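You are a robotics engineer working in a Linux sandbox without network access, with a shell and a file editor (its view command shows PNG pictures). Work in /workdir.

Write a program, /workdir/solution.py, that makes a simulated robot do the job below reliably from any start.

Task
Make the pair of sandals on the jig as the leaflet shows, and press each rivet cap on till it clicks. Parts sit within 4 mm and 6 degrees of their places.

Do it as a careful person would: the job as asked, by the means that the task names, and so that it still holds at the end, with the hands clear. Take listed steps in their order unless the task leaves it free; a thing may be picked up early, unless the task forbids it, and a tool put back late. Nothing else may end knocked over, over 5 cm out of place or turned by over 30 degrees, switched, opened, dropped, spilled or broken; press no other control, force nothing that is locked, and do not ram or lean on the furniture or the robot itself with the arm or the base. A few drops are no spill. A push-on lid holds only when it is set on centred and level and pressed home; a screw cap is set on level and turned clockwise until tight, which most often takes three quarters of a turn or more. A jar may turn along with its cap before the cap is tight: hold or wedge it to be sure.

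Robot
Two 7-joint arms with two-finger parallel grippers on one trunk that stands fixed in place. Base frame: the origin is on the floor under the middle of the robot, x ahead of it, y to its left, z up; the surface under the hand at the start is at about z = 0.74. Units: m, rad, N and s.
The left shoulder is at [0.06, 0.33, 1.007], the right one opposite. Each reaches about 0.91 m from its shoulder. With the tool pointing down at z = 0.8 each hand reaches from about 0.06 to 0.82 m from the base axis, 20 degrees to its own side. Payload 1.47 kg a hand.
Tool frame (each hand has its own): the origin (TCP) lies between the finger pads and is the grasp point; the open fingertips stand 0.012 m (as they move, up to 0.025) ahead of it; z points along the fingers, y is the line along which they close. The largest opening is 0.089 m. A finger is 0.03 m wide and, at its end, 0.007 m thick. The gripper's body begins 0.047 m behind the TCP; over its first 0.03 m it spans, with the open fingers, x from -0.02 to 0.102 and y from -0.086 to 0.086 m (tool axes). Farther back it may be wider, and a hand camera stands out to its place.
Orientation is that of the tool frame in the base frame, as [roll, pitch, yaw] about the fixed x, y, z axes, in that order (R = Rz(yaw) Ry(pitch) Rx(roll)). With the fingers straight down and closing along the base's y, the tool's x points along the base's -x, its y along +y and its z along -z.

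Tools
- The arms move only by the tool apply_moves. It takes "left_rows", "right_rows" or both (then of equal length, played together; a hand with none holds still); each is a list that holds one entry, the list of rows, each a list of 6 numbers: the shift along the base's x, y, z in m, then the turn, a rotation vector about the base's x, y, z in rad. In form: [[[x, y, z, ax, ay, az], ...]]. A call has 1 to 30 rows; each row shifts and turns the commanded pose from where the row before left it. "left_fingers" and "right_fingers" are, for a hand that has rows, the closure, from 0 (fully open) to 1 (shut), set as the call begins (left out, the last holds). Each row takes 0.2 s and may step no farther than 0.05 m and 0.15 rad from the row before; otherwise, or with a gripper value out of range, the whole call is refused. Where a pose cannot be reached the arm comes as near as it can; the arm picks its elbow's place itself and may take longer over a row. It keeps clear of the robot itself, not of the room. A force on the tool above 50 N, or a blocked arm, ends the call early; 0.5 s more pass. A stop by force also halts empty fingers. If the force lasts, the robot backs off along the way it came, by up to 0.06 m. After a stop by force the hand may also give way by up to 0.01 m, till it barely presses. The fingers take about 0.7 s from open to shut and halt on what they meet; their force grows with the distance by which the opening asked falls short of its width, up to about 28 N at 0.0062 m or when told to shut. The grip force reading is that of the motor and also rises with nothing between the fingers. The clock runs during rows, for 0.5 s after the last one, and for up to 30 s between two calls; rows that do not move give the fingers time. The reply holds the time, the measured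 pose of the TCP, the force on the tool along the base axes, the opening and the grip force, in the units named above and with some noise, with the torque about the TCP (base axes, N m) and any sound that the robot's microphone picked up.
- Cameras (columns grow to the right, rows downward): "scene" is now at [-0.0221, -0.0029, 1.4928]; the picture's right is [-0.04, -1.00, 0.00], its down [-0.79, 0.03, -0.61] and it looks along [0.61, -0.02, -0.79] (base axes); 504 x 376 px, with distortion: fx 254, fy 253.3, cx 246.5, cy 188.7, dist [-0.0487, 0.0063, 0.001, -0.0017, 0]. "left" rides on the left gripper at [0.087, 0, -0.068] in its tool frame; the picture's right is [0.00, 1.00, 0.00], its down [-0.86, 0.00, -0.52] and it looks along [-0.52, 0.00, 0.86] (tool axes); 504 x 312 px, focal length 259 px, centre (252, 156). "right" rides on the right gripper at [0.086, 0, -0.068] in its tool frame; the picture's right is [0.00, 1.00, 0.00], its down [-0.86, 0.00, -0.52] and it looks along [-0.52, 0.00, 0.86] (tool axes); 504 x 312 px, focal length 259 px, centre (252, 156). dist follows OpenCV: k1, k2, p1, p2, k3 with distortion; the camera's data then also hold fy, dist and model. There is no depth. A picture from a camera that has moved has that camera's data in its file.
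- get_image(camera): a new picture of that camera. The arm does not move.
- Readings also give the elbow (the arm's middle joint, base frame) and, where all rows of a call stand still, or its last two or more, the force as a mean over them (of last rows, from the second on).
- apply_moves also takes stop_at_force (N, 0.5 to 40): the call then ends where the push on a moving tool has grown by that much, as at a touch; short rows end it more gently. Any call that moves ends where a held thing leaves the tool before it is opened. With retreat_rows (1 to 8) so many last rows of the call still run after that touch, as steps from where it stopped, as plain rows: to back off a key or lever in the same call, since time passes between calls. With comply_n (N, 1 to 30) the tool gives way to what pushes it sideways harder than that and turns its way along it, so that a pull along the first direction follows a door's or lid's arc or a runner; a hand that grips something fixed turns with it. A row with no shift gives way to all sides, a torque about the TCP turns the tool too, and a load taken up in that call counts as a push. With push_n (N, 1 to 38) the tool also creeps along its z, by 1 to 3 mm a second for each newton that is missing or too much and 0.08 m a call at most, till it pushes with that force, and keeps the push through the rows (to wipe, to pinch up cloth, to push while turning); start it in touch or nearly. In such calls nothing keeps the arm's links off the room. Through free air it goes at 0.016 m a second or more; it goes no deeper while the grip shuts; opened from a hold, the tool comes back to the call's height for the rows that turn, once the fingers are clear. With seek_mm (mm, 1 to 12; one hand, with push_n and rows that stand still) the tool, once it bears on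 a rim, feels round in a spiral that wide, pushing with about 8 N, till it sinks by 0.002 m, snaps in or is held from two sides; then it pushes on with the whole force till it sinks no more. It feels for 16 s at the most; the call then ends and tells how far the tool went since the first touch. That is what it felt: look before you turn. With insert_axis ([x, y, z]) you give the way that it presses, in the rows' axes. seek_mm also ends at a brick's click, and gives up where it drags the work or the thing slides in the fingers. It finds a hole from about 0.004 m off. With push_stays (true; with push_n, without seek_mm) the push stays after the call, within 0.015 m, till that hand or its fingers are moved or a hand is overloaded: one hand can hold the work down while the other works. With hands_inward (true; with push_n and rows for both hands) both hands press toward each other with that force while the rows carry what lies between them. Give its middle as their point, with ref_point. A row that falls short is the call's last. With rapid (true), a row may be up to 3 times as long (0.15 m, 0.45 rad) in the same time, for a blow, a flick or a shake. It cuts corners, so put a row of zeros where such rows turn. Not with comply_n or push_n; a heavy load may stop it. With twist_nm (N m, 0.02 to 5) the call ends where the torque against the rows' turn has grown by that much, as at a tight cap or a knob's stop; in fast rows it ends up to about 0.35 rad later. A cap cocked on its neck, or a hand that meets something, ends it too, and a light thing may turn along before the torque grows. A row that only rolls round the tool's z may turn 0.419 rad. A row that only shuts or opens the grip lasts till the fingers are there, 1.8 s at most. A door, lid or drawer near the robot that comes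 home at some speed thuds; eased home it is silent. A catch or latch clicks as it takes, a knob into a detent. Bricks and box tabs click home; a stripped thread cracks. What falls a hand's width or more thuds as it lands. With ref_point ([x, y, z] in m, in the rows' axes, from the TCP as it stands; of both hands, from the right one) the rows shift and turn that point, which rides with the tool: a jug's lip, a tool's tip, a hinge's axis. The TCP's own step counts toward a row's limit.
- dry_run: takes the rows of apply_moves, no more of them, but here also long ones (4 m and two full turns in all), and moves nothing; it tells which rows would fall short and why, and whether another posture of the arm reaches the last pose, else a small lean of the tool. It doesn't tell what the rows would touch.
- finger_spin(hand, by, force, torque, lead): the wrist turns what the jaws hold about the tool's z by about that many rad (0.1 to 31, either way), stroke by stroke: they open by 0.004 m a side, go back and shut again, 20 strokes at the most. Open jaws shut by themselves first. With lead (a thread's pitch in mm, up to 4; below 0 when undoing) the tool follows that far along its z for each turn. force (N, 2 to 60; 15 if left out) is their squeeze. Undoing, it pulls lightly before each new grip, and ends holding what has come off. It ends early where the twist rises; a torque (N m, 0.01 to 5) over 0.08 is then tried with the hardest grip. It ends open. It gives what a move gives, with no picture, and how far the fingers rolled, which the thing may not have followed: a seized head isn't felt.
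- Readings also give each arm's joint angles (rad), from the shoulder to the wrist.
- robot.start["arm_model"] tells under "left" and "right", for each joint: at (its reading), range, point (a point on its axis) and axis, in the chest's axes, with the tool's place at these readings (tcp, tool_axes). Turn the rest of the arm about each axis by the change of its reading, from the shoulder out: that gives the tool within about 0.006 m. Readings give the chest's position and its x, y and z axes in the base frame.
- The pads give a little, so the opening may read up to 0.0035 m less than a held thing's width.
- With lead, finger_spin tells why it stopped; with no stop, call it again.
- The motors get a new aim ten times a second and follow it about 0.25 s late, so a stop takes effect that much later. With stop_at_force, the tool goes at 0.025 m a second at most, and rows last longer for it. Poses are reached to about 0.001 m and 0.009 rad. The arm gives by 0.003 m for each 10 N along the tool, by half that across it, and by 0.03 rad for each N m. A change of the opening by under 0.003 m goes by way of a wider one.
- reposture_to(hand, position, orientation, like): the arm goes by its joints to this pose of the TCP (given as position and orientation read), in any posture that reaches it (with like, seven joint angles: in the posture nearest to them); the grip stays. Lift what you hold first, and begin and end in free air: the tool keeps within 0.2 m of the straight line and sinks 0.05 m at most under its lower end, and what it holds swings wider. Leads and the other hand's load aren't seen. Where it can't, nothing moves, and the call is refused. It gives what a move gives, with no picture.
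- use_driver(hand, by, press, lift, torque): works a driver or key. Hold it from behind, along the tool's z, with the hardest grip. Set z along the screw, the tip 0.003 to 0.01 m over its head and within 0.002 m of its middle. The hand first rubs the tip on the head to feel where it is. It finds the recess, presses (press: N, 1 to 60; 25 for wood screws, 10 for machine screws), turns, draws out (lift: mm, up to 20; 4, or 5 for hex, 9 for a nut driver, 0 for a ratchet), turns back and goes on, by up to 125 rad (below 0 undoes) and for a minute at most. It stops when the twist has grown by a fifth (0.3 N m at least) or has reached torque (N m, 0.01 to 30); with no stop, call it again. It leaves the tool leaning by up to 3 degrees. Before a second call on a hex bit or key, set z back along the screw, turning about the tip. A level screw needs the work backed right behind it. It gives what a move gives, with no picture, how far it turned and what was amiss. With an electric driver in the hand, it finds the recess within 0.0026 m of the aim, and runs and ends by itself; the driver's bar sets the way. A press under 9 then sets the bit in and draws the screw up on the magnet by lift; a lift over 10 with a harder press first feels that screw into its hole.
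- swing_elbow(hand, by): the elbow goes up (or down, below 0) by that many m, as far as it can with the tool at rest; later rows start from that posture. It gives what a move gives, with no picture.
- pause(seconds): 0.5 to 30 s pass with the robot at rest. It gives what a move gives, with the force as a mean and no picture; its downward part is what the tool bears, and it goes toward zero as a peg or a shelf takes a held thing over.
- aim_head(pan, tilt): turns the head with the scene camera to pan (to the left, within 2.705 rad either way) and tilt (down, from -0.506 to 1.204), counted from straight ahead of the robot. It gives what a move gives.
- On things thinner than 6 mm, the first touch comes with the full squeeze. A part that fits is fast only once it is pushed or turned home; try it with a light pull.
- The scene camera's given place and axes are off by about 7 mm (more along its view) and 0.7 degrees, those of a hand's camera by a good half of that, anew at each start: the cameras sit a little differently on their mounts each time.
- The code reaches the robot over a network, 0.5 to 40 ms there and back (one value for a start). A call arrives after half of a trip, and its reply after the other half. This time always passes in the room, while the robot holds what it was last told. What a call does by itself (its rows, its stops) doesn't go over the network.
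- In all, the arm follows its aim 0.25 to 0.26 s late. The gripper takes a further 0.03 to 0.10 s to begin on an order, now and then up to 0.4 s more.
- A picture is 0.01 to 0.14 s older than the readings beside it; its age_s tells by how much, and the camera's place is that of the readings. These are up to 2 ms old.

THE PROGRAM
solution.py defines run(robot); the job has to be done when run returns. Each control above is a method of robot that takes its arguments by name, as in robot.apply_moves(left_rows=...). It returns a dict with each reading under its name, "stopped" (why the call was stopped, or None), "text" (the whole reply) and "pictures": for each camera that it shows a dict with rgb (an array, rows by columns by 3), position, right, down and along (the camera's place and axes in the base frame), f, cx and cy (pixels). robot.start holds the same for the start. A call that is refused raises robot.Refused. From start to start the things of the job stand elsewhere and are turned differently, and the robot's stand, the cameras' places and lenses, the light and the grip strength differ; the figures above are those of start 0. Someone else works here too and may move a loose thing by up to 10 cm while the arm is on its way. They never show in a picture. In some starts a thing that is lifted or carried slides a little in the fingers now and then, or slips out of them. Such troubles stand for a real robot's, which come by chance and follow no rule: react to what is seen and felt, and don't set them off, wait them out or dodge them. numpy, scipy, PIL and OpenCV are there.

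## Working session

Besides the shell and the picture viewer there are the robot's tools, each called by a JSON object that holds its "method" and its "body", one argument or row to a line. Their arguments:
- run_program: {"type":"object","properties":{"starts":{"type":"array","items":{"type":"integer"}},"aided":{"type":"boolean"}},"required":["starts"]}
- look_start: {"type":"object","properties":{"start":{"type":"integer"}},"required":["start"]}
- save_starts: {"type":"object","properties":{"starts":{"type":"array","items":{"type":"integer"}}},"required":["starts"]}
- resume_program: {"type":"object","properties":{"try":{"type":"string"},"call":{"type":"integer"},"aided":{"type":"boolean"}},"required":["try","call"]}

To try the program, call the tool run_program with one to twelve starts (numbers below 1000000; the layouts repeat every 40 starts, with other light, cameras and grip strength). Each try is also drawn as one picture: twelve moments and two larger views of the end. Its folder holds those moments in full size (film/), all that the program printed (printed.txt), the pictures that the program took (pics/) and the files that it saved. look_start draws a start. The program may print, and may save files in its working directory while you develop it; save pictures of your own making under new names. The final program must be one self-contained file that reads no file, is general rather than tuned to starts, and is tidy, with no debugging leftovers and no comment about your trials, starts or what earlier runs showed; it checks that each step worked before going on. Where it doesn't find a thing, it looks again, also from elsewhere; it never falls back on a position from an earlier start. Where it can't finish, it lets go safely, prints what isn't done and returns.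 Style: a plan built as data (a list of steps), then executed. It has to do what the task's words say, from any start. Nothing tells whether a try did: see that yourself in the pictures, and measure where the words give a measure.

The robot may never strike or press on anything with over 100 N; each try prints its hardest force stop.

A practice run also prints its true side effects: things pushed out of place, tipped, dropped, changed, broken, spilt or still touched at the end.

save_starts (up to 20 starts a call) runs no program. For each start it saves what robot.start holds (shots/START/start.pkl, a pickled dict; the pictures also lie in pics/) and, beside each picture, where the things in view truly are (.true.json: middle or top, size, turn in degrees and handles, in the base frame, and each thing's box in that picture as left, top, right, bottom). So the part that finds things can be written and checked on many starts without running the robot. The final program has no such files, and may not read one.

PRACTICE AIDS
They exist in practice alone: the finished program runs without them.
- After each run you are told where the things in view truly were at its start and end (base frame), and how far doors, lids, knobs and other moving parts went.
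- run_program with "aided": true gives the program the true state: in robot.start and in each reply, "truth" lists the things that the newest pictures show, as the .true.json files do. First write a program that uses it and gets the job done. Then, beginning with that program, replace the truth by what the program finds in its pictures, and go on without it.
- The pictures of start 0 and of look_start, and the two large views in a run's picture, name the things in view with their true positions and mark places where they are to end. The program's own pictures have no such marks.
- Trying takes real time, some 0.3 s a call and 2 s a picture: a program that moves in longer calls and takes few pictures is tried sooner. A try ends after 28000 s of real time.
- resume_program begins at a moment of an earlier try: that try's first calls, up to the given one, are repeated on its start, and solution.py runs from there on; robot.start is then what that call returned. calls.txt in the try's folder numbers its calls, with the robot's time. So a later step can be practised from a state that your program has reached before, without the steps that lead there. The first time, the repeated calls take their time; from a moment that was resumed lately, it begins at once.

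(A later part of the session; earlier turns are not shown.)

```bash
cd /workdir && wc -l src/* && cat src/job.py
```

```text
  206 src/arm.py
   96 src/devtail.py
  253 src/find.py
  102 src/grip.py
  514 src/job.py
   57 src/job0.py
   22 src/job1.py
  135 src/kin.py
  132 src/parts.py
  275 src/see.py
 1792 total
from grip import *
from itertools import islice, product
from scipy.ndimage import maximum_filter1d
from scipy.spatial import cKDTree

# ---------------------------------------------------------------- the work

# For each sort of part: how far it sinks onto its seat, and how far above the seat it may stop.
ENTRY = {"sole": (POCKET_DEPTH, 0.0018), "footbed": (POST_TOP - SOLE_HEIGHT, 0.003),
         "strap": (POST_TOP - SOLE_HEIGHT - BED_HEIGHT, 0.0032), "cap": (0.005, 0.0025)}
CAP_SEAT = 0.0292
# Where to try again after a miss, in the tool's x and y; the camera judges x less well.
TRIALS = 0.001 * np.array([[0, 0], [0, 0], [1.3, 0], [-1.3, 0], [0, 1.2], [0, -1.2], [2.4, 0], [-2.4, 0]])


class Move:
    """Which hand takes a thing, how, and where the tool then goes: to the seat or to a free spot."""

    def __init__(self, hand, thing, grasp, goal, to_seat):
        self.hand, self.thing, self.grasp, self.goal, self.to_seat = hand, thing, grasp, goal, to_seat


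class Job:
    def __init__(self, robot):
        self.rig = Rig(robot)
        self.hands = self.rig.hands
        self.loose, self.built = [], {}
        self.sandals = {side: Pose([0, sign * POCKET_Y, -POCKET_DEPTH]) for side, sign in SIDES.items()}
        self.jigs, self.held, self.surveys = {}, None, 0

    # ------------------------------------------------------------ getting to know the bench

    def locate_jig(self):
        height = 0.74 + BOARD_HEIGHT + JIG_HEIGHT
        jig = find_jig(View(self.rig.robot.start["pictures"]["scene"]), height)
        for pan, tilt in ((0.0, 0.9), (0.3, 0.8), (-0.3, 1.0)):
            if jig is None:
                for hand in self.hands.values():
                    hand.go(Pose([0.4, SIDES[hand.side] * 0.36, 1.05], hand.aim.R))
                self.rig.call("aim_head", pan=pan, tilt=tilt)
                jig = find_jig(self.rig.picture("scene"), height)
        if jig is None:
            raise Trouble("the jig is nowhere to be seen")
        self.rig.jig = Pose(np.r_[jig.p[:2], height], about_z(jig.yaw))

    def calibrate(self, side):
        """Learn a hand camera's colours and mounting from views of the jig, and the jig's height by touch."""
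        hand, sign, views = self.hands[side], SIDES[side], []
        hand.other.park()
        for yaw, lean, distance, aside in ((np.pi / 2, 0.4, 0.2, 0.06), (np.pi, 0.0, 0.25, -0.07),
                                           (-np.pi / 2, 0.1, 0.25, 0.07), (0.3, -0.15, 0.2, -0.06)):
            target = self.rig.jig.p + about_z(sign * yaw) @ [0, sign * aside, 0]
            poses = (viewpoint(target, distance, sign * yaw, lean - less) for less in (0, 0.2, 0.4))
            for pose in islice((pose for pose in poses if np.isfinite(hand.effort(pose))), 1):
                hand.fly(pose)
                views.append(hand.look())
        hand.gains = white_balance(views, self.rig.jig)
        _, seen, share = calibrate([view.balance(hand.gains).correct(np.zeros(7)) for view in views], self.rig.jig, 0.02)
        if share < 0.7:
            raise Trouble(f"the {side} camera does not make out the jig")
        above = Pose(seen([-0.09, 0, tip_depth(0) + 0.006]), attitude(sign * np.pi / 2))
        hand.fly(above.raised(0.02))
        hand.move(above, opening=0.0, rest=3)
        touched = hand.move(above.raised(-0.012), pace=0.001, stop_at_force=2.5)["stopped"]
        height = hand.pose.p[2] - tip_depth(0)
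        hand.move(hand.overhead(above), opening=FULL_OPENING)
        if not touched or abs(height - seen.p[2]) > 0.004:
            raise Trouble(f"the {side} hand does not feel the jig where it sees it")
        hand.mount, self.jigs[side], share = calibrate(views, Pose(np.r_[seen.p[:2], height], seen.R), 2e-5)
        self.rig.jig = self.jigs[side]
        log("calibrated", side, np.round(hand.mount * 1e3, 1), np.round(self.rig.jig.p, 4), round(self.rig.jig.yaw, 4), round(share, 2))

    def survey(self, kinds=tuple(SHAPES)):
        """Look over the table for loose parts; each survey looks from somewhere else than the last."""
        found, jig = [], self.rig.jig
        inward, yaw = ((0.0, 0.0), (0.1, 0.4), (0.05, -0.4))[self.surveys % 3]
        self.surveys += 1
        for hand in self.hands.values():
            hand.rise()
        for hand in sorted(self.hands.values(), key=lambda hand: abs(hand.pose.p[1])):
            sign, views = SIDES[hand.side], []
            hand.other.park()
            for x, y, lean in ((0.0, 0.245, 0.35), (-0.11, 0.31, 0.2), (-0.11, 0.15, 0.2)):
                place = jig([x, sign * (y - inward), 0.235])
                poses = [Pose(place, attitude(np.pi + sign * yaw, lean + more)) for more in (0, -0.2, 0.2)]
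                for pose in islice((pose for pose in poses if np.isfinite(hand.effort(pose))), 1):
                    hand.fly(pose, opening=FULL_OPENING)
                    views.append(hand.look())
            for kind in sorted(kinds, key=lambda kind: kind == "cap"):
                for lead in views[-1:] if kind.split()[-1] in ("sole", "footbed") else views[::-1]:
                    group = [view for view in views if view is not lead] + [lead]
                    found += self.loose_in(kind, group, jig([0, sign * 0.22, 0]), 0.32, found)
        found = [Thing("cap", Pose(thing.middle), thing.score) if thing.sort == "cap" else thing for thing in found]
        self.loose = [thing for thing in self.loose if thing.kind not in kinds] + distinct(found)
        log("survey", [(t.kind, round(t.score, 2), np.round(t.middle, 3).tolist(), int(np.degrees(t.pose.tilt))) for t in self.loose])

    def loose_in(self, kind, views, around, reach, found=()):
        """The parts of a kind in the views, without those that are built in, and without posts taken for caps."""
        known = [thing for thing in [*found, *self.built.values()] if thing.kind == kind]
        things = find(kind, views, self.rig.jig, around, reach, known)
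        if kind == "cap":
            soles = [thing for thing in [*self.built.values(), *self.loose, *found] if thing.sort == "sole"]
            posts = [views[-1].project(sole.pose(np.c_[POSTS, np.full(4, z)])) for sole in soles for z in (0.018, 0.028)]
            things = [cap for cap in things if all(
                np.linalg.norm(pixels - views[-1].project(cap.pose.p), axis=1).min() * np.linalg.norm(
                    cap.pose.p - views[-1].eye.p) / views[-1].focal[0] > 0.007 for pixels in posts)]
        return [thing for thing in things if not any(thing.same_as(part) for part in self.built.values())]

    def obstacles(self, but=None):
        """Points on everything that stands on the table."""
        board = np.array([[BOARD_X[0], BOARD_SIDE], [BOARD_X[0], -BOARD_SIDE],
                          [BOARD_X[1], -BOARD_SIDE], [BOARD_X[1], BOARD_SIDE]])
        rim = resample(board, 0.004)[0]
        fixed = self.rig.jig(np.r_[JIG.points, np.c_[rim, np.full(len(rim), -JIG_HEIGHT)]])
        return np.concatenate([fixed] + [thing.cloud for thing in [*self.loose, *self.built.values()] if thing is not but])

    # ------------------------------------------------------------ choosing a move

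    def seats(self, kind, side, post, jig):
        """The poses in which a part sits right on a sandal."""
        sandal, sort = jig @ self.sandals[side], kind.split()[-1]
        if sort == "cap":
            return [sandal @ Pose([*POSTS[post], CAP_SEAT], about_z(-np.sign(POSTS[post, 1]) * np.pi / 2))]
        if sort == "strap":
            place = [STRAPS[kind.split()[0]][3], 0, SOLE_HEIGHT + BED_HEIGHT]
            return [sandal @ Pose(place, about_z(yaw)) for yaw in (0, np.pi)]
        return [sandal.raised(SOLE_HEIGHT if sort == "footbed" else 0)]

    def takings(self, thing, to_seat):
        """The ways to take a thing that are clear of its neighbours, as (cost, hand, grasp), the cheapest first."""
        cloud, ways = self.obstacles(thing), []
        for grasp in grasps(thing):
            room = hand_room(grasp.tool, grasp.opening, grasp.width, cloud)
            for hand in self.hands.values() if room > -0.0005 and (grasp.fit_to_seat or not to_seat) else ():
                step = hand.aim.step_to(grasp.tool)
                near = np.linalg.norm(step[:3]) < 0.2
                cost = grasp.cost + 2 * ramp(room, 0.004, 0) + (0.5 * np.linalg.norm(step[3:]) if near else 1.6)
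                if np.linalg.norm((grasp.tool.p - hand.chain.points[0])[:2]) < 0.8:
                    ways.append((cost, hand, grasp))
        return sorted(ways, key=lambda way: way[0])

    def cheapest(self, thing, to_seat, goals):
        """The easiest move of a thing; goals(hand, grasp) gives the cost and the tool pose at its far end."""
        best, least = None, np.inf
        for cost, hand, grasp in self.takings(thing, to_seat):
            if cost < least:
                cost += max(hand.effort(grasp.tool), hand.effort(grasp.tool.raised(0.05)))
            if cost < least:
                more, goal = goals(hand, grasp)
                more += 0.1 * np.linalg.norm(turn_of(goal.R @ grasp.tool.R.T)) if goal else 0
                if cost + more < least:
                    best, least = Move(hand, thing, grasp, goal, to_seat), cost + more
        return best

    def choose(self, thing, seats):
        """Straight to the seat if a hand can do that, else to a free spot from which one can."""
        known = {}

        def at_seat(hand, grasp):
            tools = [seat @ grasp.hold.inv() for seat in seats]
            key = (hand.side, *np.round(tools[0].p, 2), *np.round(tools[0].R[:, 0], 2))
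            if key not in known:
                known[key] = [max(hand.effort(tool), hand.effort(tool.raised(0.04))) for tool in tools]
            return min(zip(known[key], tools), key=lambda way: way[0])

        def at_spot(hand, grasp):
            key = (hand.side, *np.round(grasp.hold.p, 3), *np.round(grasp.hold.R[2], 1))
            if key not in known:
                known[key] = self.free_spot(hand, thing, grasp, seats[0].p, not is_upright(thing))
            return known[key]

        return (is_upright(thing) and self.cheapest(thing, True, at_seat)) or self.cheapest(thing, False, at_spot)

    def free_spot(self, hand, thing, grasp, seat, tip_over):
        """The cost and the tool pose of setting a held thing down on the board, handy for going on to its seat."""
        jig, cloud = self.rig.jig, self.obstacles(thing)
        skin, ways = grasp.hold(thing.shape.corners), []
        shoulder = min((each.chain.points[0] for each in self.hands.values()), key=lambda p: np.linalg.norm(p - seat))
        standing = cKDTree(cloud[:, :2])
        for yaw in np.radians(np.arange(0, 360, 30)):
            R = attitude(yaw, TIPPING_LEAN) if tip_over else about_z(yaw) @ grasp.hold.R.T
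            body = skin @ R.T
            for x, y in product((-0.16, -0.11, -0.04, 0.03), np.arange(-0.32, 0.33, 0.04)):
                place = jig([x, y, -JIG_HEIGHT])
                tool = Pose(place - np.r_[body[:, :2].mean(0), body[:, 2].min()], R)
                apart = standing.query(tool(skin)[::3, :2])[0].min()
                reach = np.linalg.norm((place - shoulder)[:2])
                if floor_under(jig, place) < jig.p[2] and apart > 0.018 and 0.27 < reach < 0.64:
                    ways.append((2 * np.linalg.norm(place - thing.middle) + 2 * ramp(apart, 0.05, 0.018), tool))
        best = (np.inf, None)
        clear = (way for way in sorted(ways, key=lambda way: way[0]) if hand_room(way[1], grasp.opening, grasp.width, cloud) > 0.004)
        for count, (cost, tool) in enumerate(clear):
            if cost > best[0] or count > (60 if best[1] else 200):
                break
            cost += hand.effort(tool)
            if cost < best[0] and np.isfinite(hand.effort(hand.overhead(tool))):
                best = (cost, tool)
        return best

    # ------------------------------------------------------------ handling

    def hover(self, move):
        """Over the grasp, with the fingertips above the thing."""
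        tips = move.grasp.tool([[x, 0, tip_depth(move.grasp.opening)] for x in (-FINGER_HALF, FINGER_HALF)])
        return move.grasp.tool.raised(move.thing.cloud[:, 2].max() + 0.02 - tips[:, 2].min())

    def overlook(self, thing, move):
        """A view of a thing from as nearly straight above as a hand can give, if possible by the one that takes it."""
        cloud, ways = self.obstacles(), []
        nearest = {"cap": 0.15, "strap": 0.17}.get(thing.sort, 0.24)
        for hand, yaw, lean, more in product(self.hands.values(), np.radians(np.arange(0, 360, 30)),
                                             (0.45, 0.25, 0.05), (0, 0.04, 0.08)):
            pose = viewpoint(thing.middle, nearest + more, yaw, lean).shifted(about_z(yaw) @ [0.13 * (0.45 - lean), 0, 0])
            cost = 2 * (0.45 - lean) + 15 * more + 3 * np.linalg.norm((thing.middle - hand.chain.points[0])[:2])
            if move:
                cost += 4 * (hand is not move.hand) + 0.3 * np.linalg.norm(turn_of(pose.R @ move.grasp.tool.R.T))
            ways.append((cost, hand, pose))
        least, best = np.inf, None
        for cost, hand, pose in sorted(ways, key=lambda way: way[0]):
            if cost < least and hand_room(pose, FULL_OPENING, FULL_OPENING, cloud) > 0.012 and (
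                    pose.p[2] > self.rig.jig.p[2] + 0.02):
                cost += max(hand.effort(pose), hand.effort(hand.overhead(pose)))
                least, best = (cost, (hand, pose)) if cost < least else (least, best)
        if best is None:
            raise Trouble(f"no hand can look at the {thing.kind}")
        hand, pose = best
        hand.other.park()
        hand.fly(pose, opening=FULL_OPENING)
        return hand.look()

    def approach(self, thing, seats):
        """Look at a thing from above and from over its grasp till both views agree; it may be moved meanwhile."""
        top, confirmed = None, False
        for _ in range(10):
            move = self.choose(thing, seats)
            if top is None:
                top = self.overlook(thing, move)
                thing, confirmed = self.find_again(thing, [top])
                continue
            if move is None:
                raise Trouble(f"no hand can take the {thing.kind} where it lies")
            step = move.hand.aim.step_to(self.hover(move))
            if confirmed and np.linalg.norm(step[:3]) < 0.02 and np.linalg.norm(step[3:]) < 0.45:
                return move
            move.hand.other.park()
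            move.hand.reach(self.hover(move), opening=max(move.grasp.opening, 0.04))
            thing, confirmed = self.find_again(thing, [top, move.hand.look()])
            top = top if confirmed else None
        raise Trouble(f"the {thing.kind} is not seen clearly")

    def find_again(self, thing, views):
        """The thing in the last view, and whether the view before bears that out."""
        def nearest(some, reach):
            seen = self.loose_in(thing.kind, some, thing.middle, reach)
            if thing.sort != "cap":
                seen = distinct(seen + [best_fit(thing.kind, some, [thing.pose])])
            others = [other for other in self.loose if other is not thing]
            seen = [each for each in seen if each.score > 0.4 and (
                each.same_as(thing) or not any(each.same_as(other) and each.kind == other.kind for other in others))]
            return min(seen, key=lambda each: np.linalg.norm(each.middle - thing.middle), default=None)

        both = nearest(views, 0.04) if len(views) > 1 else None
        confirmed = both is not None and all(agreement(both, view) > 0.5 for view in views)
        seen = both if confirmed else nearest(views[-1:], 0.15)
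        self.loose.remove(thing)
        if seen is None:
            raise Trouble(f"the {thing.kind} is no longer where it was")
        if seen.sort == "cap":
            seen = resting(with_open_end_found(seen, views if confirmed else views[-1:]), self.rig.jig)
        self.loose.append(seen)
        log("   seen", seen.kind, round(seen.score, 2), np.round(seen.middle, 4), "tilt", int(np.degrees(seen.pose.tilt)), "confirmed" if confirmed else "", both and [round(agreement(both, v), 2) for v in views])
        return seen, confirmed

    def take(self, move):
        hand, grasp = move.hand, move.grasp
        hand.go(self.hover(move), opening=grasp.opening)
        hand.go(self.hover(move).raised(-0.01))
        blocked = hand.move(grasp.tool, pace=0.005, stop_at_force=6, rest=1)["stopped"]
        if blocked and hand.pose.p[2] > grasp.tool.p[2] + 0.002:
            raise Trouble(f"the fingers met something on their way down to the {move.thing.kind}")
        hand.send([STILL] * 4, opening=0.0)
        if abs(hand.opening - grasp.width + 0.001) > 0.004:
            hand.send([STILL] * 3, opening=grasp.opening)
            raise Trouble(f"the fingers did not close on the {move.thing.kind} as they should")
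        self.loose.remove(move.thing)
        place = (hand.pose.inv() @ grasp.tool @ grasp.hold).p
        self.held = Held(move, Pose([place[0], grasp.hold.p[1], place[2]], grasp.hold.R))
        hand.go(grasp.tool.raised(0.02), pace=0.01)
        self.held.look()

    def carry(self, goal):
        """Bring the held thing over a pose, in a straight line and no higher than it has to go."""
        hand, start = self.held.hand, self.held.hand.aim
        q, cost = hand.clear_postures(goal.raised(0.04))
        if not len(q):
            raise Trouble(f"the {hand.side} hand cannot bring the {self.held.kind} there")
        end = q[(cost + 0.08 * np.abs(q - hand.joints).sum(1)).argmin()]
        across = hand.chain.forward(np.linspace(hand.joints, end, 24))[3][:, :, 1]
        sweep = np.diff(np.unwrap(np.arctan2(across[:, 1], across[:, 0]))).sum()
        rest = turn_of(about_z(-sweep) @ goal.R @ start.R.T)
        count = int(max(np.linalg.norm(goal.p - start.p) / 0.03, abs(sweep) / 0.13)) + 2
        tips = box_corners((-FINGER_HALF, FINGER_HALF), (-0.035, 0.035), (tip_depth(hand.opening),))
        skin = np.r_[self.held.pose(SHAPES[self.held.kind].corners), tips]
        outline = np.r_[skin, hand.chain.HAND_BALLS[:, :3]]
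        sizes = np.r_[np.zeros(len(skin)), hand.chain.HAND_BALLS[:, 3]]
        for delay in (0.0, 0.4, 0.8):
            path = [Pose(start.p + share * (goal.p - start.p), about_z(sweep * turned) @ turn(rest * turned) @ start.R)
                    for share in np.linspace(0, 1, count) for turned in [ramp(share, delay, 1)]]
            if min(self.rig.room_left(pose.raised(0.05)(outline), sizes) for pose in path[1:]) > 0.005:
                break
        cloud, heights = self.obstacles(), []
        for pose in path:
            near = cKDTree(pose(skin)[:, :2]).query(cloud[:, :2], distance_upper_bound=0.04)[0] < 1
            level = max(cloud[near, 2].max(initial=0) + 0.014, self.rig.jig.p[2] + 0.022)
            heights.append(level - (skin @ pose.R.T)[:, 2].min())
        heights = maximum_filter1d(heights, 3)
        path = [Pose(np.r_[pose.p[:2], height], pose.R) for pose, height in zip(path, heights)]
        hand.move(*path, rest=1, pace=0.035)
        self.held.check()
        if np.linalg.norm(hand.pose.step_to(path[-1])) > 0.02 or hand.chain.strain(hand.joints[None])[0] > cost.min() + 1.5:
            hand.fly(path[-1])

    def set_down(self, goal):
        """Lower the held thing till it touches, and let go."""
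        hand = self.held.hand
        hand.go(goal.raised(0.008))
        hand.move(goal.raised(-0.012), pace=0.0015, stop_at_force=2.5)
        self.held.check()
        self.loose.append(Thing(self.held.kind, at_rest(hand.pose @ self.held.pose)))
        self.let_go()

    def let_go(self):
        hand, self.held = self.held.hand, None
        hand.send([STILL] * 3, opening=min(hand.opening + 0.012, FULL_OPENING))
        hand.move(hand.aim.shifted(0.015 * (UP - hand.aim.R[:, 2])), pace=0.015)

    def put_aside(self, move):
        """Set the held thing down on a free spot; one that did not stand right is tipped over on the way."""
        held = self.held
        if is_upright(move.thing):
            self.carry(move.goal)
        else:
            held.hand.fly(move.goal.raised(0.05))
        held.look()
        lowest = (move.goal @ held.pose)(SHAPES[held.kind].corners)[:, 2].min()
        self.set_down(move.goal.raised(self.rig.jig.p[2] - JIG_HEIGHT - lowest))

    def line_up(self, side, post):
        """Bring the held part just over its seat, looking at both on the way down. Gives the seat."""
        held, hand = self.held, self.held.hand
        for _ in range(4):
            seats = self.seats(held.kind, side, post, self.jig_in(held.look(), hand))
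            seat = min(seats, key=lambda seat: np.linalg.norm(hand.aim.step_to(seat @ held.pose.inv())))
            ready = (seat @ held.pose.inv()).raised(ENTRY[held.sort][0] + 0.004)
            step = hand.aim.step_to(ready)
            hand.go(Pose(np.r_[ready.p[:2], max(ready.p[2], hand.aim.p[2])], ready.R), ready, pace=0.02)
            if np.linalg.norm(step * [1, 1, 0.3, 0.1, 0.1, 0.1]) < 0.003:
                break
        return seat

    def insert(self, side, post):
        """Lower the held part onto its seat; where it stops too high, lift it and try close by. Gives the seat."""
        held, hand = self.held, self.held.hand
        depth, allowance = ENTRY[held.sort]
        for trial in TRIALS:
            seat = self.line_up(side, post)
            goal = Pose(seat.p - hand.pose.R @ (held.pose.p - np.r_[trial, 0]), hand.aim.R)
            hand.go(goal.raised(depth + 0.002))
            hand.move(goal.raised(-0.003), pace=0.0015, stop_at_force=3 if held.sort == "cap" else 4)
            held.check()
            log("   inserted", trial * 1e3, np.round(seat.step_to(hand.pose @ held.pose) * 1e3, 1))
            if hand.pose.p[2] - goal.p[2] < allowance:
                return seat
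            hand.move(hand.aim.raised(goal.p[2] + depth + 0.005 - hand.aim.p[2]), pace=0.01)
        raise Trouble(f"the {held.kind} does not go onto its seat")

    def press_home(self, seat):
        """Press the held cap till it clicks: first in the fingers, and where they slide on it, with their tips."""
        hand, hold = self.held.hand, self.held.pose
        hand.move(hand.aim.raised(-0.012), pace=0.001, stop_at_force=9)
        log("   pressed", np.round(seat.step_to(hand.pose @ hold) * 1e3, 1), self.rig.sounds)
        self.let_go()
        on_top = Pose(seat.p - hand.aim.R @ np.r_[hold.p[:2], tip_depth(0) + CAP_HEIGHT - CAP_WALL / 2], hand.aim.R)
        for force in (15, 25):
            if not self.rig.clicked():
                hand.move(on_top.raised(0.012), opening=0.0, rest=3)
                hand.move(on_top.raised(-0.02), pace=0.0015, stop_at_force=force)
                log("   tips", np.round(on_top.step_to(hand.pose) * 1e3, 1), self.rig.sounds)
                hand.move(on_top.raised(0.02), pace=0.01)
        return self.rig.clicked()

    def jig_in(self, view, hand):
        """The jig as this view shows it, which takes out most of what the arm's readings are off by."""
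        jig = self.jigs[hand.side]
        for part in self.built.values():
            view.hide_shape(part.shape, part.pose)
        seen, share = fit_pose([view], JIG, jig, np.r_[4e-4, 4e-4, 5e-5, 1e-4, 1e-4, 0.002], (3, 2))
        log("   jig", np.round(jig.step_to(seen) * 1e3, 1), round(share, 2))
        return seen if share > 0.6 else jig

    def seen_on_seat(self, hand, kind, seat, side):
        """Look at a part that was let go: the part if it sits right, else it counts as loose again."""
        hand.go(hand.aim.raised(0.02), opening=FULL_OPENING if kind != "cap" else 0.03)
        view = hand.look()
        thing = fitted(kind, [view], seat, (4, 3, 2, 2))
        off = (thing.pose(thing.shape.corners) - seat(thing.shape.corners))[:, 2].max()
        log("   check", kind, round(thing.score, 2), np.round(seat.step_to(thing.pose) * 1e3, 1), "high %.1f" % (off * 1e3), round(agreement(thing, view), 2))
        if agreement(thing, view) < 0.5 or np.linalg.norm(thing.pose.p - seat.p) > 0.004 or (
                off > (0.0022 if thing.sort == "sole" else 0.005)):
            self.loose.append(thing)
            return None
        if thing.sort == "sole":
            found = self.jig_in(view, hand).inv() @ thing.pose
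            self.sandals[side] = Pose(np.r_[found.p[:2], -POCKET_DEPTH], about_z(found.yaw))
            log("   sandal", np.round(found.p * 1e3, 1), round(found.yaw, 4))
        return thing

    def try_to_fit(self, thing, side, post):
        """Take a thing and put it on its seat, or where it can be taken better. Gives the part if it is built in."""
        move = self.approach(thing, self.seats(thing.kind, side, post, self.rig.jig))
        log("move", move.hand.side, thing.kind, "seat" if move.to_seat else "aside", np.round(move.goal.p, 3))
        self.take(move)
        if not move.to_seat:
            return self.put_aside(move)
        self.carry(move.goal)
        self.rig.sounds.clear()
        seat = self.insert(side, post)
        if thing.sort != "cap":
            self.let_go()
        elif self.press_home(seat):
            return Thing("cap", seat)
        seen = self.seen_on_seat(move.hand, thing.kind, seat, side)
        return seen

    def recover(self):
        """Put back what is still held, and get both hands up."""
        if self.held and self.held.is_there():
            self.carry(self.held.move.grasp.tool)
            self.set_down(self.held.move.grasp.tool)
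        self.held = None
        for hand in self.hands.values():
            hand.rise()

    def fit(self, kind, side, post=None):
        """One step of the leaflet: a part goes onto a sandal."""
        wanted = lambda: sum(thing.kind == kind for thing in self.loose)
        for attempt in range(8):
            try:
                if not wanted():
                    self.survey((kind,))
                    continue
                thing = max((thing for thing in self.loose if thing.kind == kind), key=lambda thing: SIDES[side] * thing.middle[1])
                part = self.try_to_fit(thing, side, post)
                if part:
                    self.built[kind, side, post] = part
                    return
            except Trouble as trouble:
                print("trouble:", trouble)
                log("TROUBLE", trouble)
                raise
        raise Trouble(f"too many tries with the {kind}")


def at_rest(pose):
    """The pose with the axis that is nearest to upright set upright."""
    axis = max(np.r_[pose.R.T, -pose.R.T], key=lambda axis: axis[2])
    return Pose(pose.p, turn(unit(np.cross(axis, UP)) * np.arccos(min(axis[2], 1))) @ pose.R)


class Held:
    """A part in a hand, with its pose in the tool's axes."""

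    def __init__(self, move, pose):
        self.move, self.hand, self.kind, self.sort, self.pose = move, move.hand, move.thing.kind, move.thing.sort, pose

    def is_there(self):
        return self.hand.opening > 0.6 * self.move.grasp.width

    def check(self):
        if not self.is_there():
            raise Trouble(f"the {self.kind} slipped out of the fingers")

    def look(self):
        """Measure how the part sits in the fingers. Gives the view, with the part marked as hiding what is behind."""
        self.check()
        view, shape = self.hand.look(), SHAPES[self.kind]
        spread = np.r_[0.003, 3e-4, 2e-4, 0.003, 0.02, 0.003] if self.kind == "cap" else np.r_[0.003, 5e-4, 0.002, 0.02, 0.05, 0.02]
        pose, share = fit_pose([view], shape, self.pose, spread, (6, 4, 3, 2, 2), [view.tool])
        log("   held", self.kind, round(share, 2), np.round(self.pose.step_to(pose) * 1e3, 1), np.round(pose.p * 1e3, 1))
        if share > (0.8 if self.kind == "cap" else 0.5):
            self.pose = pose
        view.hide_shape(shape, view.tool @ self.pose)
        return view


def plan():
    steps = [("find the jig", Job.locate_jig)]
    steps += [(f"set up the {side} camera", Job.calibrate, side) for side in ("right", "left")]
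    steps += [("look over the parts", Job.survey)]
    for part in ("{} sole", "{} footbed", "red strap", "brown strap"):
        steps += [(f"{part.format(side)} on the {side} sandal", Job.fit, part.format(side), side) for side in SIDES]
    steps += [(f"cap {post + 1} of the {side} sandal", Job.fit, "cap", side, post) for side in SIDES for post in range(4)]
    return steps


def run(robot):
    job = Job(robot)
    for name, action, *arguments in plan():
        log("==", name, _mark(job, name))
        try:
            action(job, *arguments)
        except Trouble as trouble:
            print("not done:", name, trouble)
            return
```

```bash
cd /workdir && cat src/arm.py src/grip.py
```

```text
from find import *

# ---------------------------------------------------------------- the robot

FULL_OPENING = 0.089
TRAVEL_HEIGHT = 0.115
STILL = [0.0] * 6


class Trouble(Exception):
    """A step did not go as it should."""


class Rig:
    """The robot with its latest readings, and the room around the jig that its arms keep to."""

    def __init__(self, robot):
        self.robot, self.readings, self.jig, self.sounds = robot, robot.start, None, []
        self.hands = {side: Hand(self, side) for side in SIDES}

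    def call(self, control, **arguments):
        try:
            self.readings = getattr(self.robot, control)(**arguments)
        except self.robot.Refused as refusal:
            raise Trouble(f"{control} was refused: {refusal}")
        self.sounds += [str(self.readings["heard"])] if "heard" in self.readings else []
        return self.readings

    def clicked(self):
        return any("snap" in sound or "click" in sound for sound in self.sounds)

    def picture(self, camera):
        return View(self.robot.get_image(camera=camera)["pictures"][camera])

    def room_left(self, centres, radii):
        """How far balls stay from the table, from the rack beside it and from the leaflet behind the jig."""
        x, y, z = np.moveaxis(self.jig.inv()(centres), -1, 0)
        table = np.where(x > TABLE_FRONT, z + JIG_HEIGHT, np.hypot(x - TABLE_FRONT, np.maximum(z + JIG_HEIGHT, 0)))
        leaflet = np.max([0.6 * (z + JIG_HEIGHT) - 0.8 * (x - BOARD_X[1]), np.abs(y) - 0.26, z - 0.24], 0)
        return (np.min([table, y + TABLE_SIDE + 0.045, leaflet], 0) - radii).min(-1)


class Hand:
    """One arm with its gripper and its camera."""

    def __init__(self, rig, side):
        self.rig, self.side = rig, side
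        self.chain = Chain(rig.readings["arm_model"][side], np.array(rig.readings["chest position"]))
        self.mount, self.gains, self.bias = np.zeros(7), np.ones(3), np.zeros(3)
        self.aim, self.arrivals = self.pose, 0

    def reading(self, name):
        return np.array(self.rig.readings[f"{self.side}_{name}"])

    @property
    def pose(self):
        axes = Rotation.from_euler("xyz", self.reading("orientation")).as_matrix()
        return Pose(self.reading("position") - self.bias, axes)

    @property
    def opening(self):
        return float(self.reading("width"))

    @property
    def joints(self):
        return self.reading("joint angles")

    @property
    def other(self):
        return self.rig.hands["left" if self.side == "right" else "right"]

    def look(self):
        """A picture; it also tells by how much the position readings differ from the camera's."""
        view = self.rig.picture(self.side).correct(self.mount).balance(self.gains)
        view.tool = view.given @ CAMERA.inv()
        self.bias += 0.6 * np.clip(self.pose.p - view.tool.p, -0.001, 0.001)
        return view.hide_fingers(view.tool, self.opening)

    def send(self, rows, opening=None, **options):
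        if opening is not None:
            options[f"{self.side}_fingers"] = float(np.clip(1 - opening / FULL_OPENING, 0, 1))
        for first in range(0, len(rows), 30):
            options[f"{self.side}_rows"] = [np.array(rows[first:first + 30]).tolist()]
            reply = self.rig.call("apply_moves", **options)
            if reply["stopped"]:
                break
        return reply

    def move(self, *goals, pace=0.04, rest=0, **options):
        """Go straight from one pose to the next, by pace metres a row at most."""
        rows = []
        for start, goal in zip((self.aim,) + goals, goals):
            step = start.step_to(goal)
            count = int(np.ceil(max(np.linalg.norm(step[:3]) / pace, np.linalg.norm(step[3:]) / 0.14) - 1e-6))
            rows += [step / max(count, 1)] * count
        reply = self.send((rows or [STILL]) + [STILL] * rest, **options)
        self.aim = goals[-1]
        if reply["stopped"] or any("out of reach" in key for key in reply):
            self.aim, self.arrivals = self.pose, 0
        return reply

    def go(self, *goals, **options):
        """A move through free air, which has to arrive. The hand lands with some scatter; its mean trims the aim."""
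        reply = self.move(*goals, rest=1, **options)
        miss = goals[-1].step_to(self.pose)
        if reply["stopped"] or np.linalg.norm(miss[:3]) > 0.008 or np.linalg.norm(miss[3:]) > 0.05:
            raise Trouble(f"the {self.side} hand did not arrive: {reply['stopped'] or 'out of reach'}")
        self.arrivals += 1
        self.aim = self.aim.nudged(np.r_[miss[:3] / min(self.arrivals, 5), miss[3:] * (np.abs(miss[3:]) > 0.005)])

    def felt(self):
        """The force on the tool, as a mean over a moment at rest."""
        self.send([STILL] * 3)
        return self.reading("mean force")

    def clear_postures(self, pose):
        """The postures that reach a pose clear of the furniture, with what speaks against each."""
        q = self.chain.postures(pose)
        if not len(q):
            return q, np.zeros(0)
        centres, radii = self.chain.balls(q)
        room = self.rig.room_left(centres[:, :-1], radii[:-1])
        return q[room > 0], (self.chain.strain(q) + ramp(room, 0.04, 0))[room > 0]

    def effort(self, pose):
        return self.clear_postures(pose)[1].min(initial=np.inf)

    def way_is_clear(self, start, end, floor):
        centres, radii = self.chain.balls(np.linspace(start, end, 24))
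        others, sizes = self.other.chain.balls(self.other.joints[None])
        apart = np.linalg.norm(centres[:, :, None] - others[0], axis=-1) - radii[:, None] - sizes
        room = self.rig.room_left(centres, radii)
        return (centres[:, -1, 2].min() > floor and apart.min() > min(0, apart[0].min() - 0.005)
                and room.min() > min(0, room[0] - 0.005))

    def overhead(self, pose):
        """The pose at travelling height, drawn in where the arm would be at full stretch."""
        above = pose.raised(max(0.0, self.rig.jig.p[2] + TRAVEL_HEIGHT - pose.p[2]))
        out = (above.p - 0.25 * above.R[:, 2] - self.chain.points[0]) * [1, 1, 0]
        return above.shifted(-unit(out) * np.clip(np.linalg.norm(out) - 0.69, 0, above.p[2] - pose.p[2]))

    def ways_to(self, goal):
        """Lists of poses with their postures that lead to a goal on a clear way, the best first."""
        floor = self.rig.jig.p[2] + TRAVEL_HEIGHT - 0.025
        q, cost = self.clear_postures(goal)
        ends = q[np.argsort(cost + 0.08 * np.abs(q - self.joints).sum(1))][:6]
        for end in ends:
            if self.way_is_clear(self.joints, end, floor):
                yield [(goal, end)]
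        high = self.rig.jig([-0.08, SIDES[self.side] * 0.25, 0.22])
        for place in ((self.pose.p + goal.p) / 2 + 0.07 * UP, high):
            for yaw in (np.pi, np.pi / 2, -np.pi / 2):
                between = Pose(place, attitude(yaw))
                q, cost = self.clear_postures(between)
                for middle in q[np.argsort(cost)][:1]:
                    for end in ends[:3]:
                        if self.way_is_clear(self.joints, middle, floor) and self.way_is_clear(middle, end, floor):
                            yield [(between, middle), (goal, end)]

    def take_posture(self, pose, joints):
        reply = self.rig.call("reposture_to", hand=self.side, position=pose.p.tolist(), like=joints.tolist(),
                              orientation=Rotation.from_matrix(pose.R).as_euler("xyz").tolist())
        self.aim, self.arrivals = self.pose if reply["stopped"] else pose, 0
        if reply["stopped"]:
            raise Trouble(f"the {self.side} arm was stopped: {reply['stopped']}")

    def rise(self):
        if self.overhead(self.pose).p[2] > self.pose.p[2] + 0.005:
            self.move(self.overhead(self.pose))

    def fly(self, goal, **options):
        """Go up, over and down to a pose in free air."""
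        self.rise()
        above = self.overhead(goal)
        for attempt, way in zip(range(4), self.ways_to(above)):
            try:
                for pose, joints in way:
                    self.take_posture(pose, joints)
            except Trouble:
                if attempt == 3 or self.rig.readings["stopped"]:
                    raise
            else:
                return self.go(goal, **options)
        raise Trouble(f"the {self.side} hand finds no clear way")

    def reach(self, goal, **options):
        """Go to a pose in free air: straight if it is close by, else by way of the travelling height."""
        step = self.aim.step_to(goal)
        if np.linalg.norm(step[:3]) < 0.13 and np.linalg.norm(step[3:]) < 0.5:
            q, cost = self.clear_postures(goal)
            if len(q) and np.abs(q[cost < cost.min() + 1] - self.joints).max(1).min() < 0.8:
                between = Pose(np.r_[goal.p[:2], max(goal.p[2], self.aim.p[2])], goal.R)
                return self.go(Pose(np.r_[self.aim.p[:2], between.p[2]], self.aim.R), between, goal, **options)
        self.fly(goal, **options)

    def park(self):
        place = self.rig.jig([0, 0.6 if self.side == "left" else -0.37, 0.24])
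        place[0] = 0.3
        if np.linalg.norm(self.pose.p - place) > 0.02:
            self.fly(min((Pose(place, attitude(yaw)) for yaw in (np.pi, np.pi / 2, -np.pi / 2)), key=self.effort))


def viewpoint(target, distance, yaw, lean):
    """The tool pose from which a hand's camera has a point in the middle of its picture."""
    R = attitude(yaw, lean)
    return Pose(target - R @ CAMERA([0, 0, distance]), R)
from arm import *

# ---------------------------------------------------------------- ways to hold a part

HEEL_X, HEEL_WIDTH = -0.064, 0.0508
TIPPING_LEAN = 1.22


class Grasp:
    """A tool pose on a part, the part's width between the fingers, and what speaks against it."""

    def __init__(self, part, tip, axes, width, cost=0.0, fit_to_seat=True):
        self.tool = part @ Pose(np.array(tip) - axes[:, 2] * tip_depth(width), axes)
        self.hold = self.tool.inv() @ part
        self.width, self.cost, self.fit_to_seat = width, cost, fit_to_seat
        self.opening = min(width + (0.012 if width < 0.02 else 0.016), FULL_OPENING)


def is_upright(thing):
    return thing.pose.tilt < 0.75


def flat_grasps(thing):
    """Across the heel, where the sides are parallel; a sole is held above the part that sinks into its pocket."""
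    low = POCKET_DEPTH + 0.0015 if thing.sort == "sole" else 0.002
    return [Grasp(thing.pose, [HEEL_X, 0, low + FINGER_HALF * abs(lean)], attitude(yaw, lean), HEEL_WIDTH,
                  cost + 10 * abs(lean)) for yaw, cost in ((np.pi, 0.0), (0.0, 0.8)) for lean in (0, 0.12, -0.12)]


def strap_grasps(thing):
    """Across the band at its crown. One that lies on its side is taken across its legs, to be tipped up."""
    span, height, width = STRAPS[thing.kind.split()[0]][:3]
    if is_upright(thing):
        return [Grasp(thing.pose, [0, 0, height - 0.012], attitude(yaw, lean), width, 5 * abs(lean))
                for yaw in (np.pi / 2, -np.pi / 2) for lean in (0, 0.2, -0.2)]
    part = thing.pose if thing.pose.R[2, 0] > 0 else thing.pose @ Pose(R=about_z(np.pi))
    lean = 0.3
    tip = [0.003 - width / 2 + FINGER_HALF * np.sin(lean), 0, 0.004 + FINGER_HALF * np.cos(lean)]
    return [Grasp(part, tip, attitude(0, np.pi / 2 - lean), 2 * span, fit_to_seat=False)]


def cap_grasps(thing):
    """Near the fingers' edge, since a post stands close to its strap; nearer still for tipping a cap over."""
    width, yaws, centre = 2 * CAP_RADIUS, np.radians(np.arange(0, 360, 22.5)), thing.pose.p
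    if is_upright(thing):
        return [Grasp(Pose(centre, about_z(yaw)), [inset - FINGER_HALF, 0, 0.0025 - CAP_WALL / 2 + rise],
                      attitude(0, lean), width, cost, lean == 0)
                for yaw in yaws for inset, lean, rise, cost in
                ((0.007, 0, 0, 0), (0.0045, 0, 0, 0.7), (0.005, 0.2, 0.001, 1.0))]
    if thing.pose.tilt > 2.4:
        return [Grasp(Pose(centre, about_z(yaw) @ DOWN), [FINGER_HALF - 0.005, 0, CAP_HEIGHT - CAP_WALL / 2 - 0.0017],
                      np.eye(3), width, fit_to_seat=False) for yaw in yaws]
    dome = unit(thing.pose.R[:, 2] * [1, 1, 0])
    return [Grasp(Pose(centre, np.c_[UP, np.cross(dome, UP), dome]), [0.002 - CAP_RADIUS, 0, FINGER_HALF - 0.004],
                  attitude(0, np.pi / 2), width, fit_to_seat=False)]


def grasps(thing):
    return {"cap": cap_grasps, "strap": strap_grasps}.get(thing.sort, flat_grasps)(thing)


def hand_boxes(opening, width):
    """Boxes round the gripper, in tool axes, while it closes from an opening to a width."""
    tip, half = tip_depth(width), opening / 2
    return np.array([[[-FINGER_HALF, -half - 0.007, tip - 0.02], [FINGER_HALF, half + 0.007, tip]],
                     [[-0.016, -half - 0.012, tip - 0.05], [0.016, half + 0.012, tip - 0.017]],
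                     [[-0.02, -half - 0.04, -0.05], [0.02, half + 0.04, tip - 0.042]],
                     [[-0.02, -0.086, -0.077], [0.102, 0.086, -0.047]],
                     [[-0.042, -0.045, -0.3], [0.045, 0.045, -0.077]]])


def hand_room(tool, opening, width, cloud):
    """How far the gripper stays from the nearest of these points."""
    points = tool.inv()(cloud[np.linalg.norm(cloud - tool.p, axis=1) < 0.32])[:, None]
    low, high = hand_boxes(opening, width).transpose(1, 0, 2)
    return np.maximum(low - points, points - high).max(-1).min(initial=1.0)


def bore_contrast(view, pose):
    """How much darker the middle of a cap's end is than the ring round it; None unless that end is seen."""
    if unit(view.eye.p - pose.p) @ -pose.R[:, 2] < 0.4:
        return None
    light = [view.sample(view.rgb, view.project(pose(np.c_[circle([0, 0], radius), np.full(24, -0.004)]))) @ LUMA
             for radius in (0.65 * CAP_BORE, 1.5 * CAP_BORE)]
    return float(np.percentile(np.log((light[1] + 10) / (light[0] + 10)), 35))


def with_open_end_found(cap, views):
    """The cap's pose turned so that its z points away from the end that shows a bore."""
    poses = [cap.pose, cap.pose @ Pose(R=DOWN)]
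    contrasts = [[value for value in (bore_contrast(view, pose) for view in views) if value is not None]
                 for pose in poses]
    log("      bore", np.round(cap.pose.R[:, 2], 2), [np.round(c, 2) for c in contrasts])
    evidence = [np.mean(values) if values else 0.08 for values in contrasts]
    return Thing(cap.kind, poses[int(np.argmax(evidence))], cap.score)


def resting(cap, jig):
    """The cap set exactly on the table, the board or the jig, if it was seen about that high."""
    lift = CAP_WALL / 2 if is_upright(cap) else CAP_HEIGHT - CAP_WALL / 2 if cap.pose.tilt > 2.4 else CAP_RADIUS
    rise = min(jig.p[2] + lift - cap.pose.p[2] - np.array([0, JIG_HEIGHT, JIG_HEIGHT + BOARD_HEIGHT]), key=abs)
    return Thing(cap.kind, cap.pose.raised(rise * (abs(rise) < 0.003)), cap.score)
```

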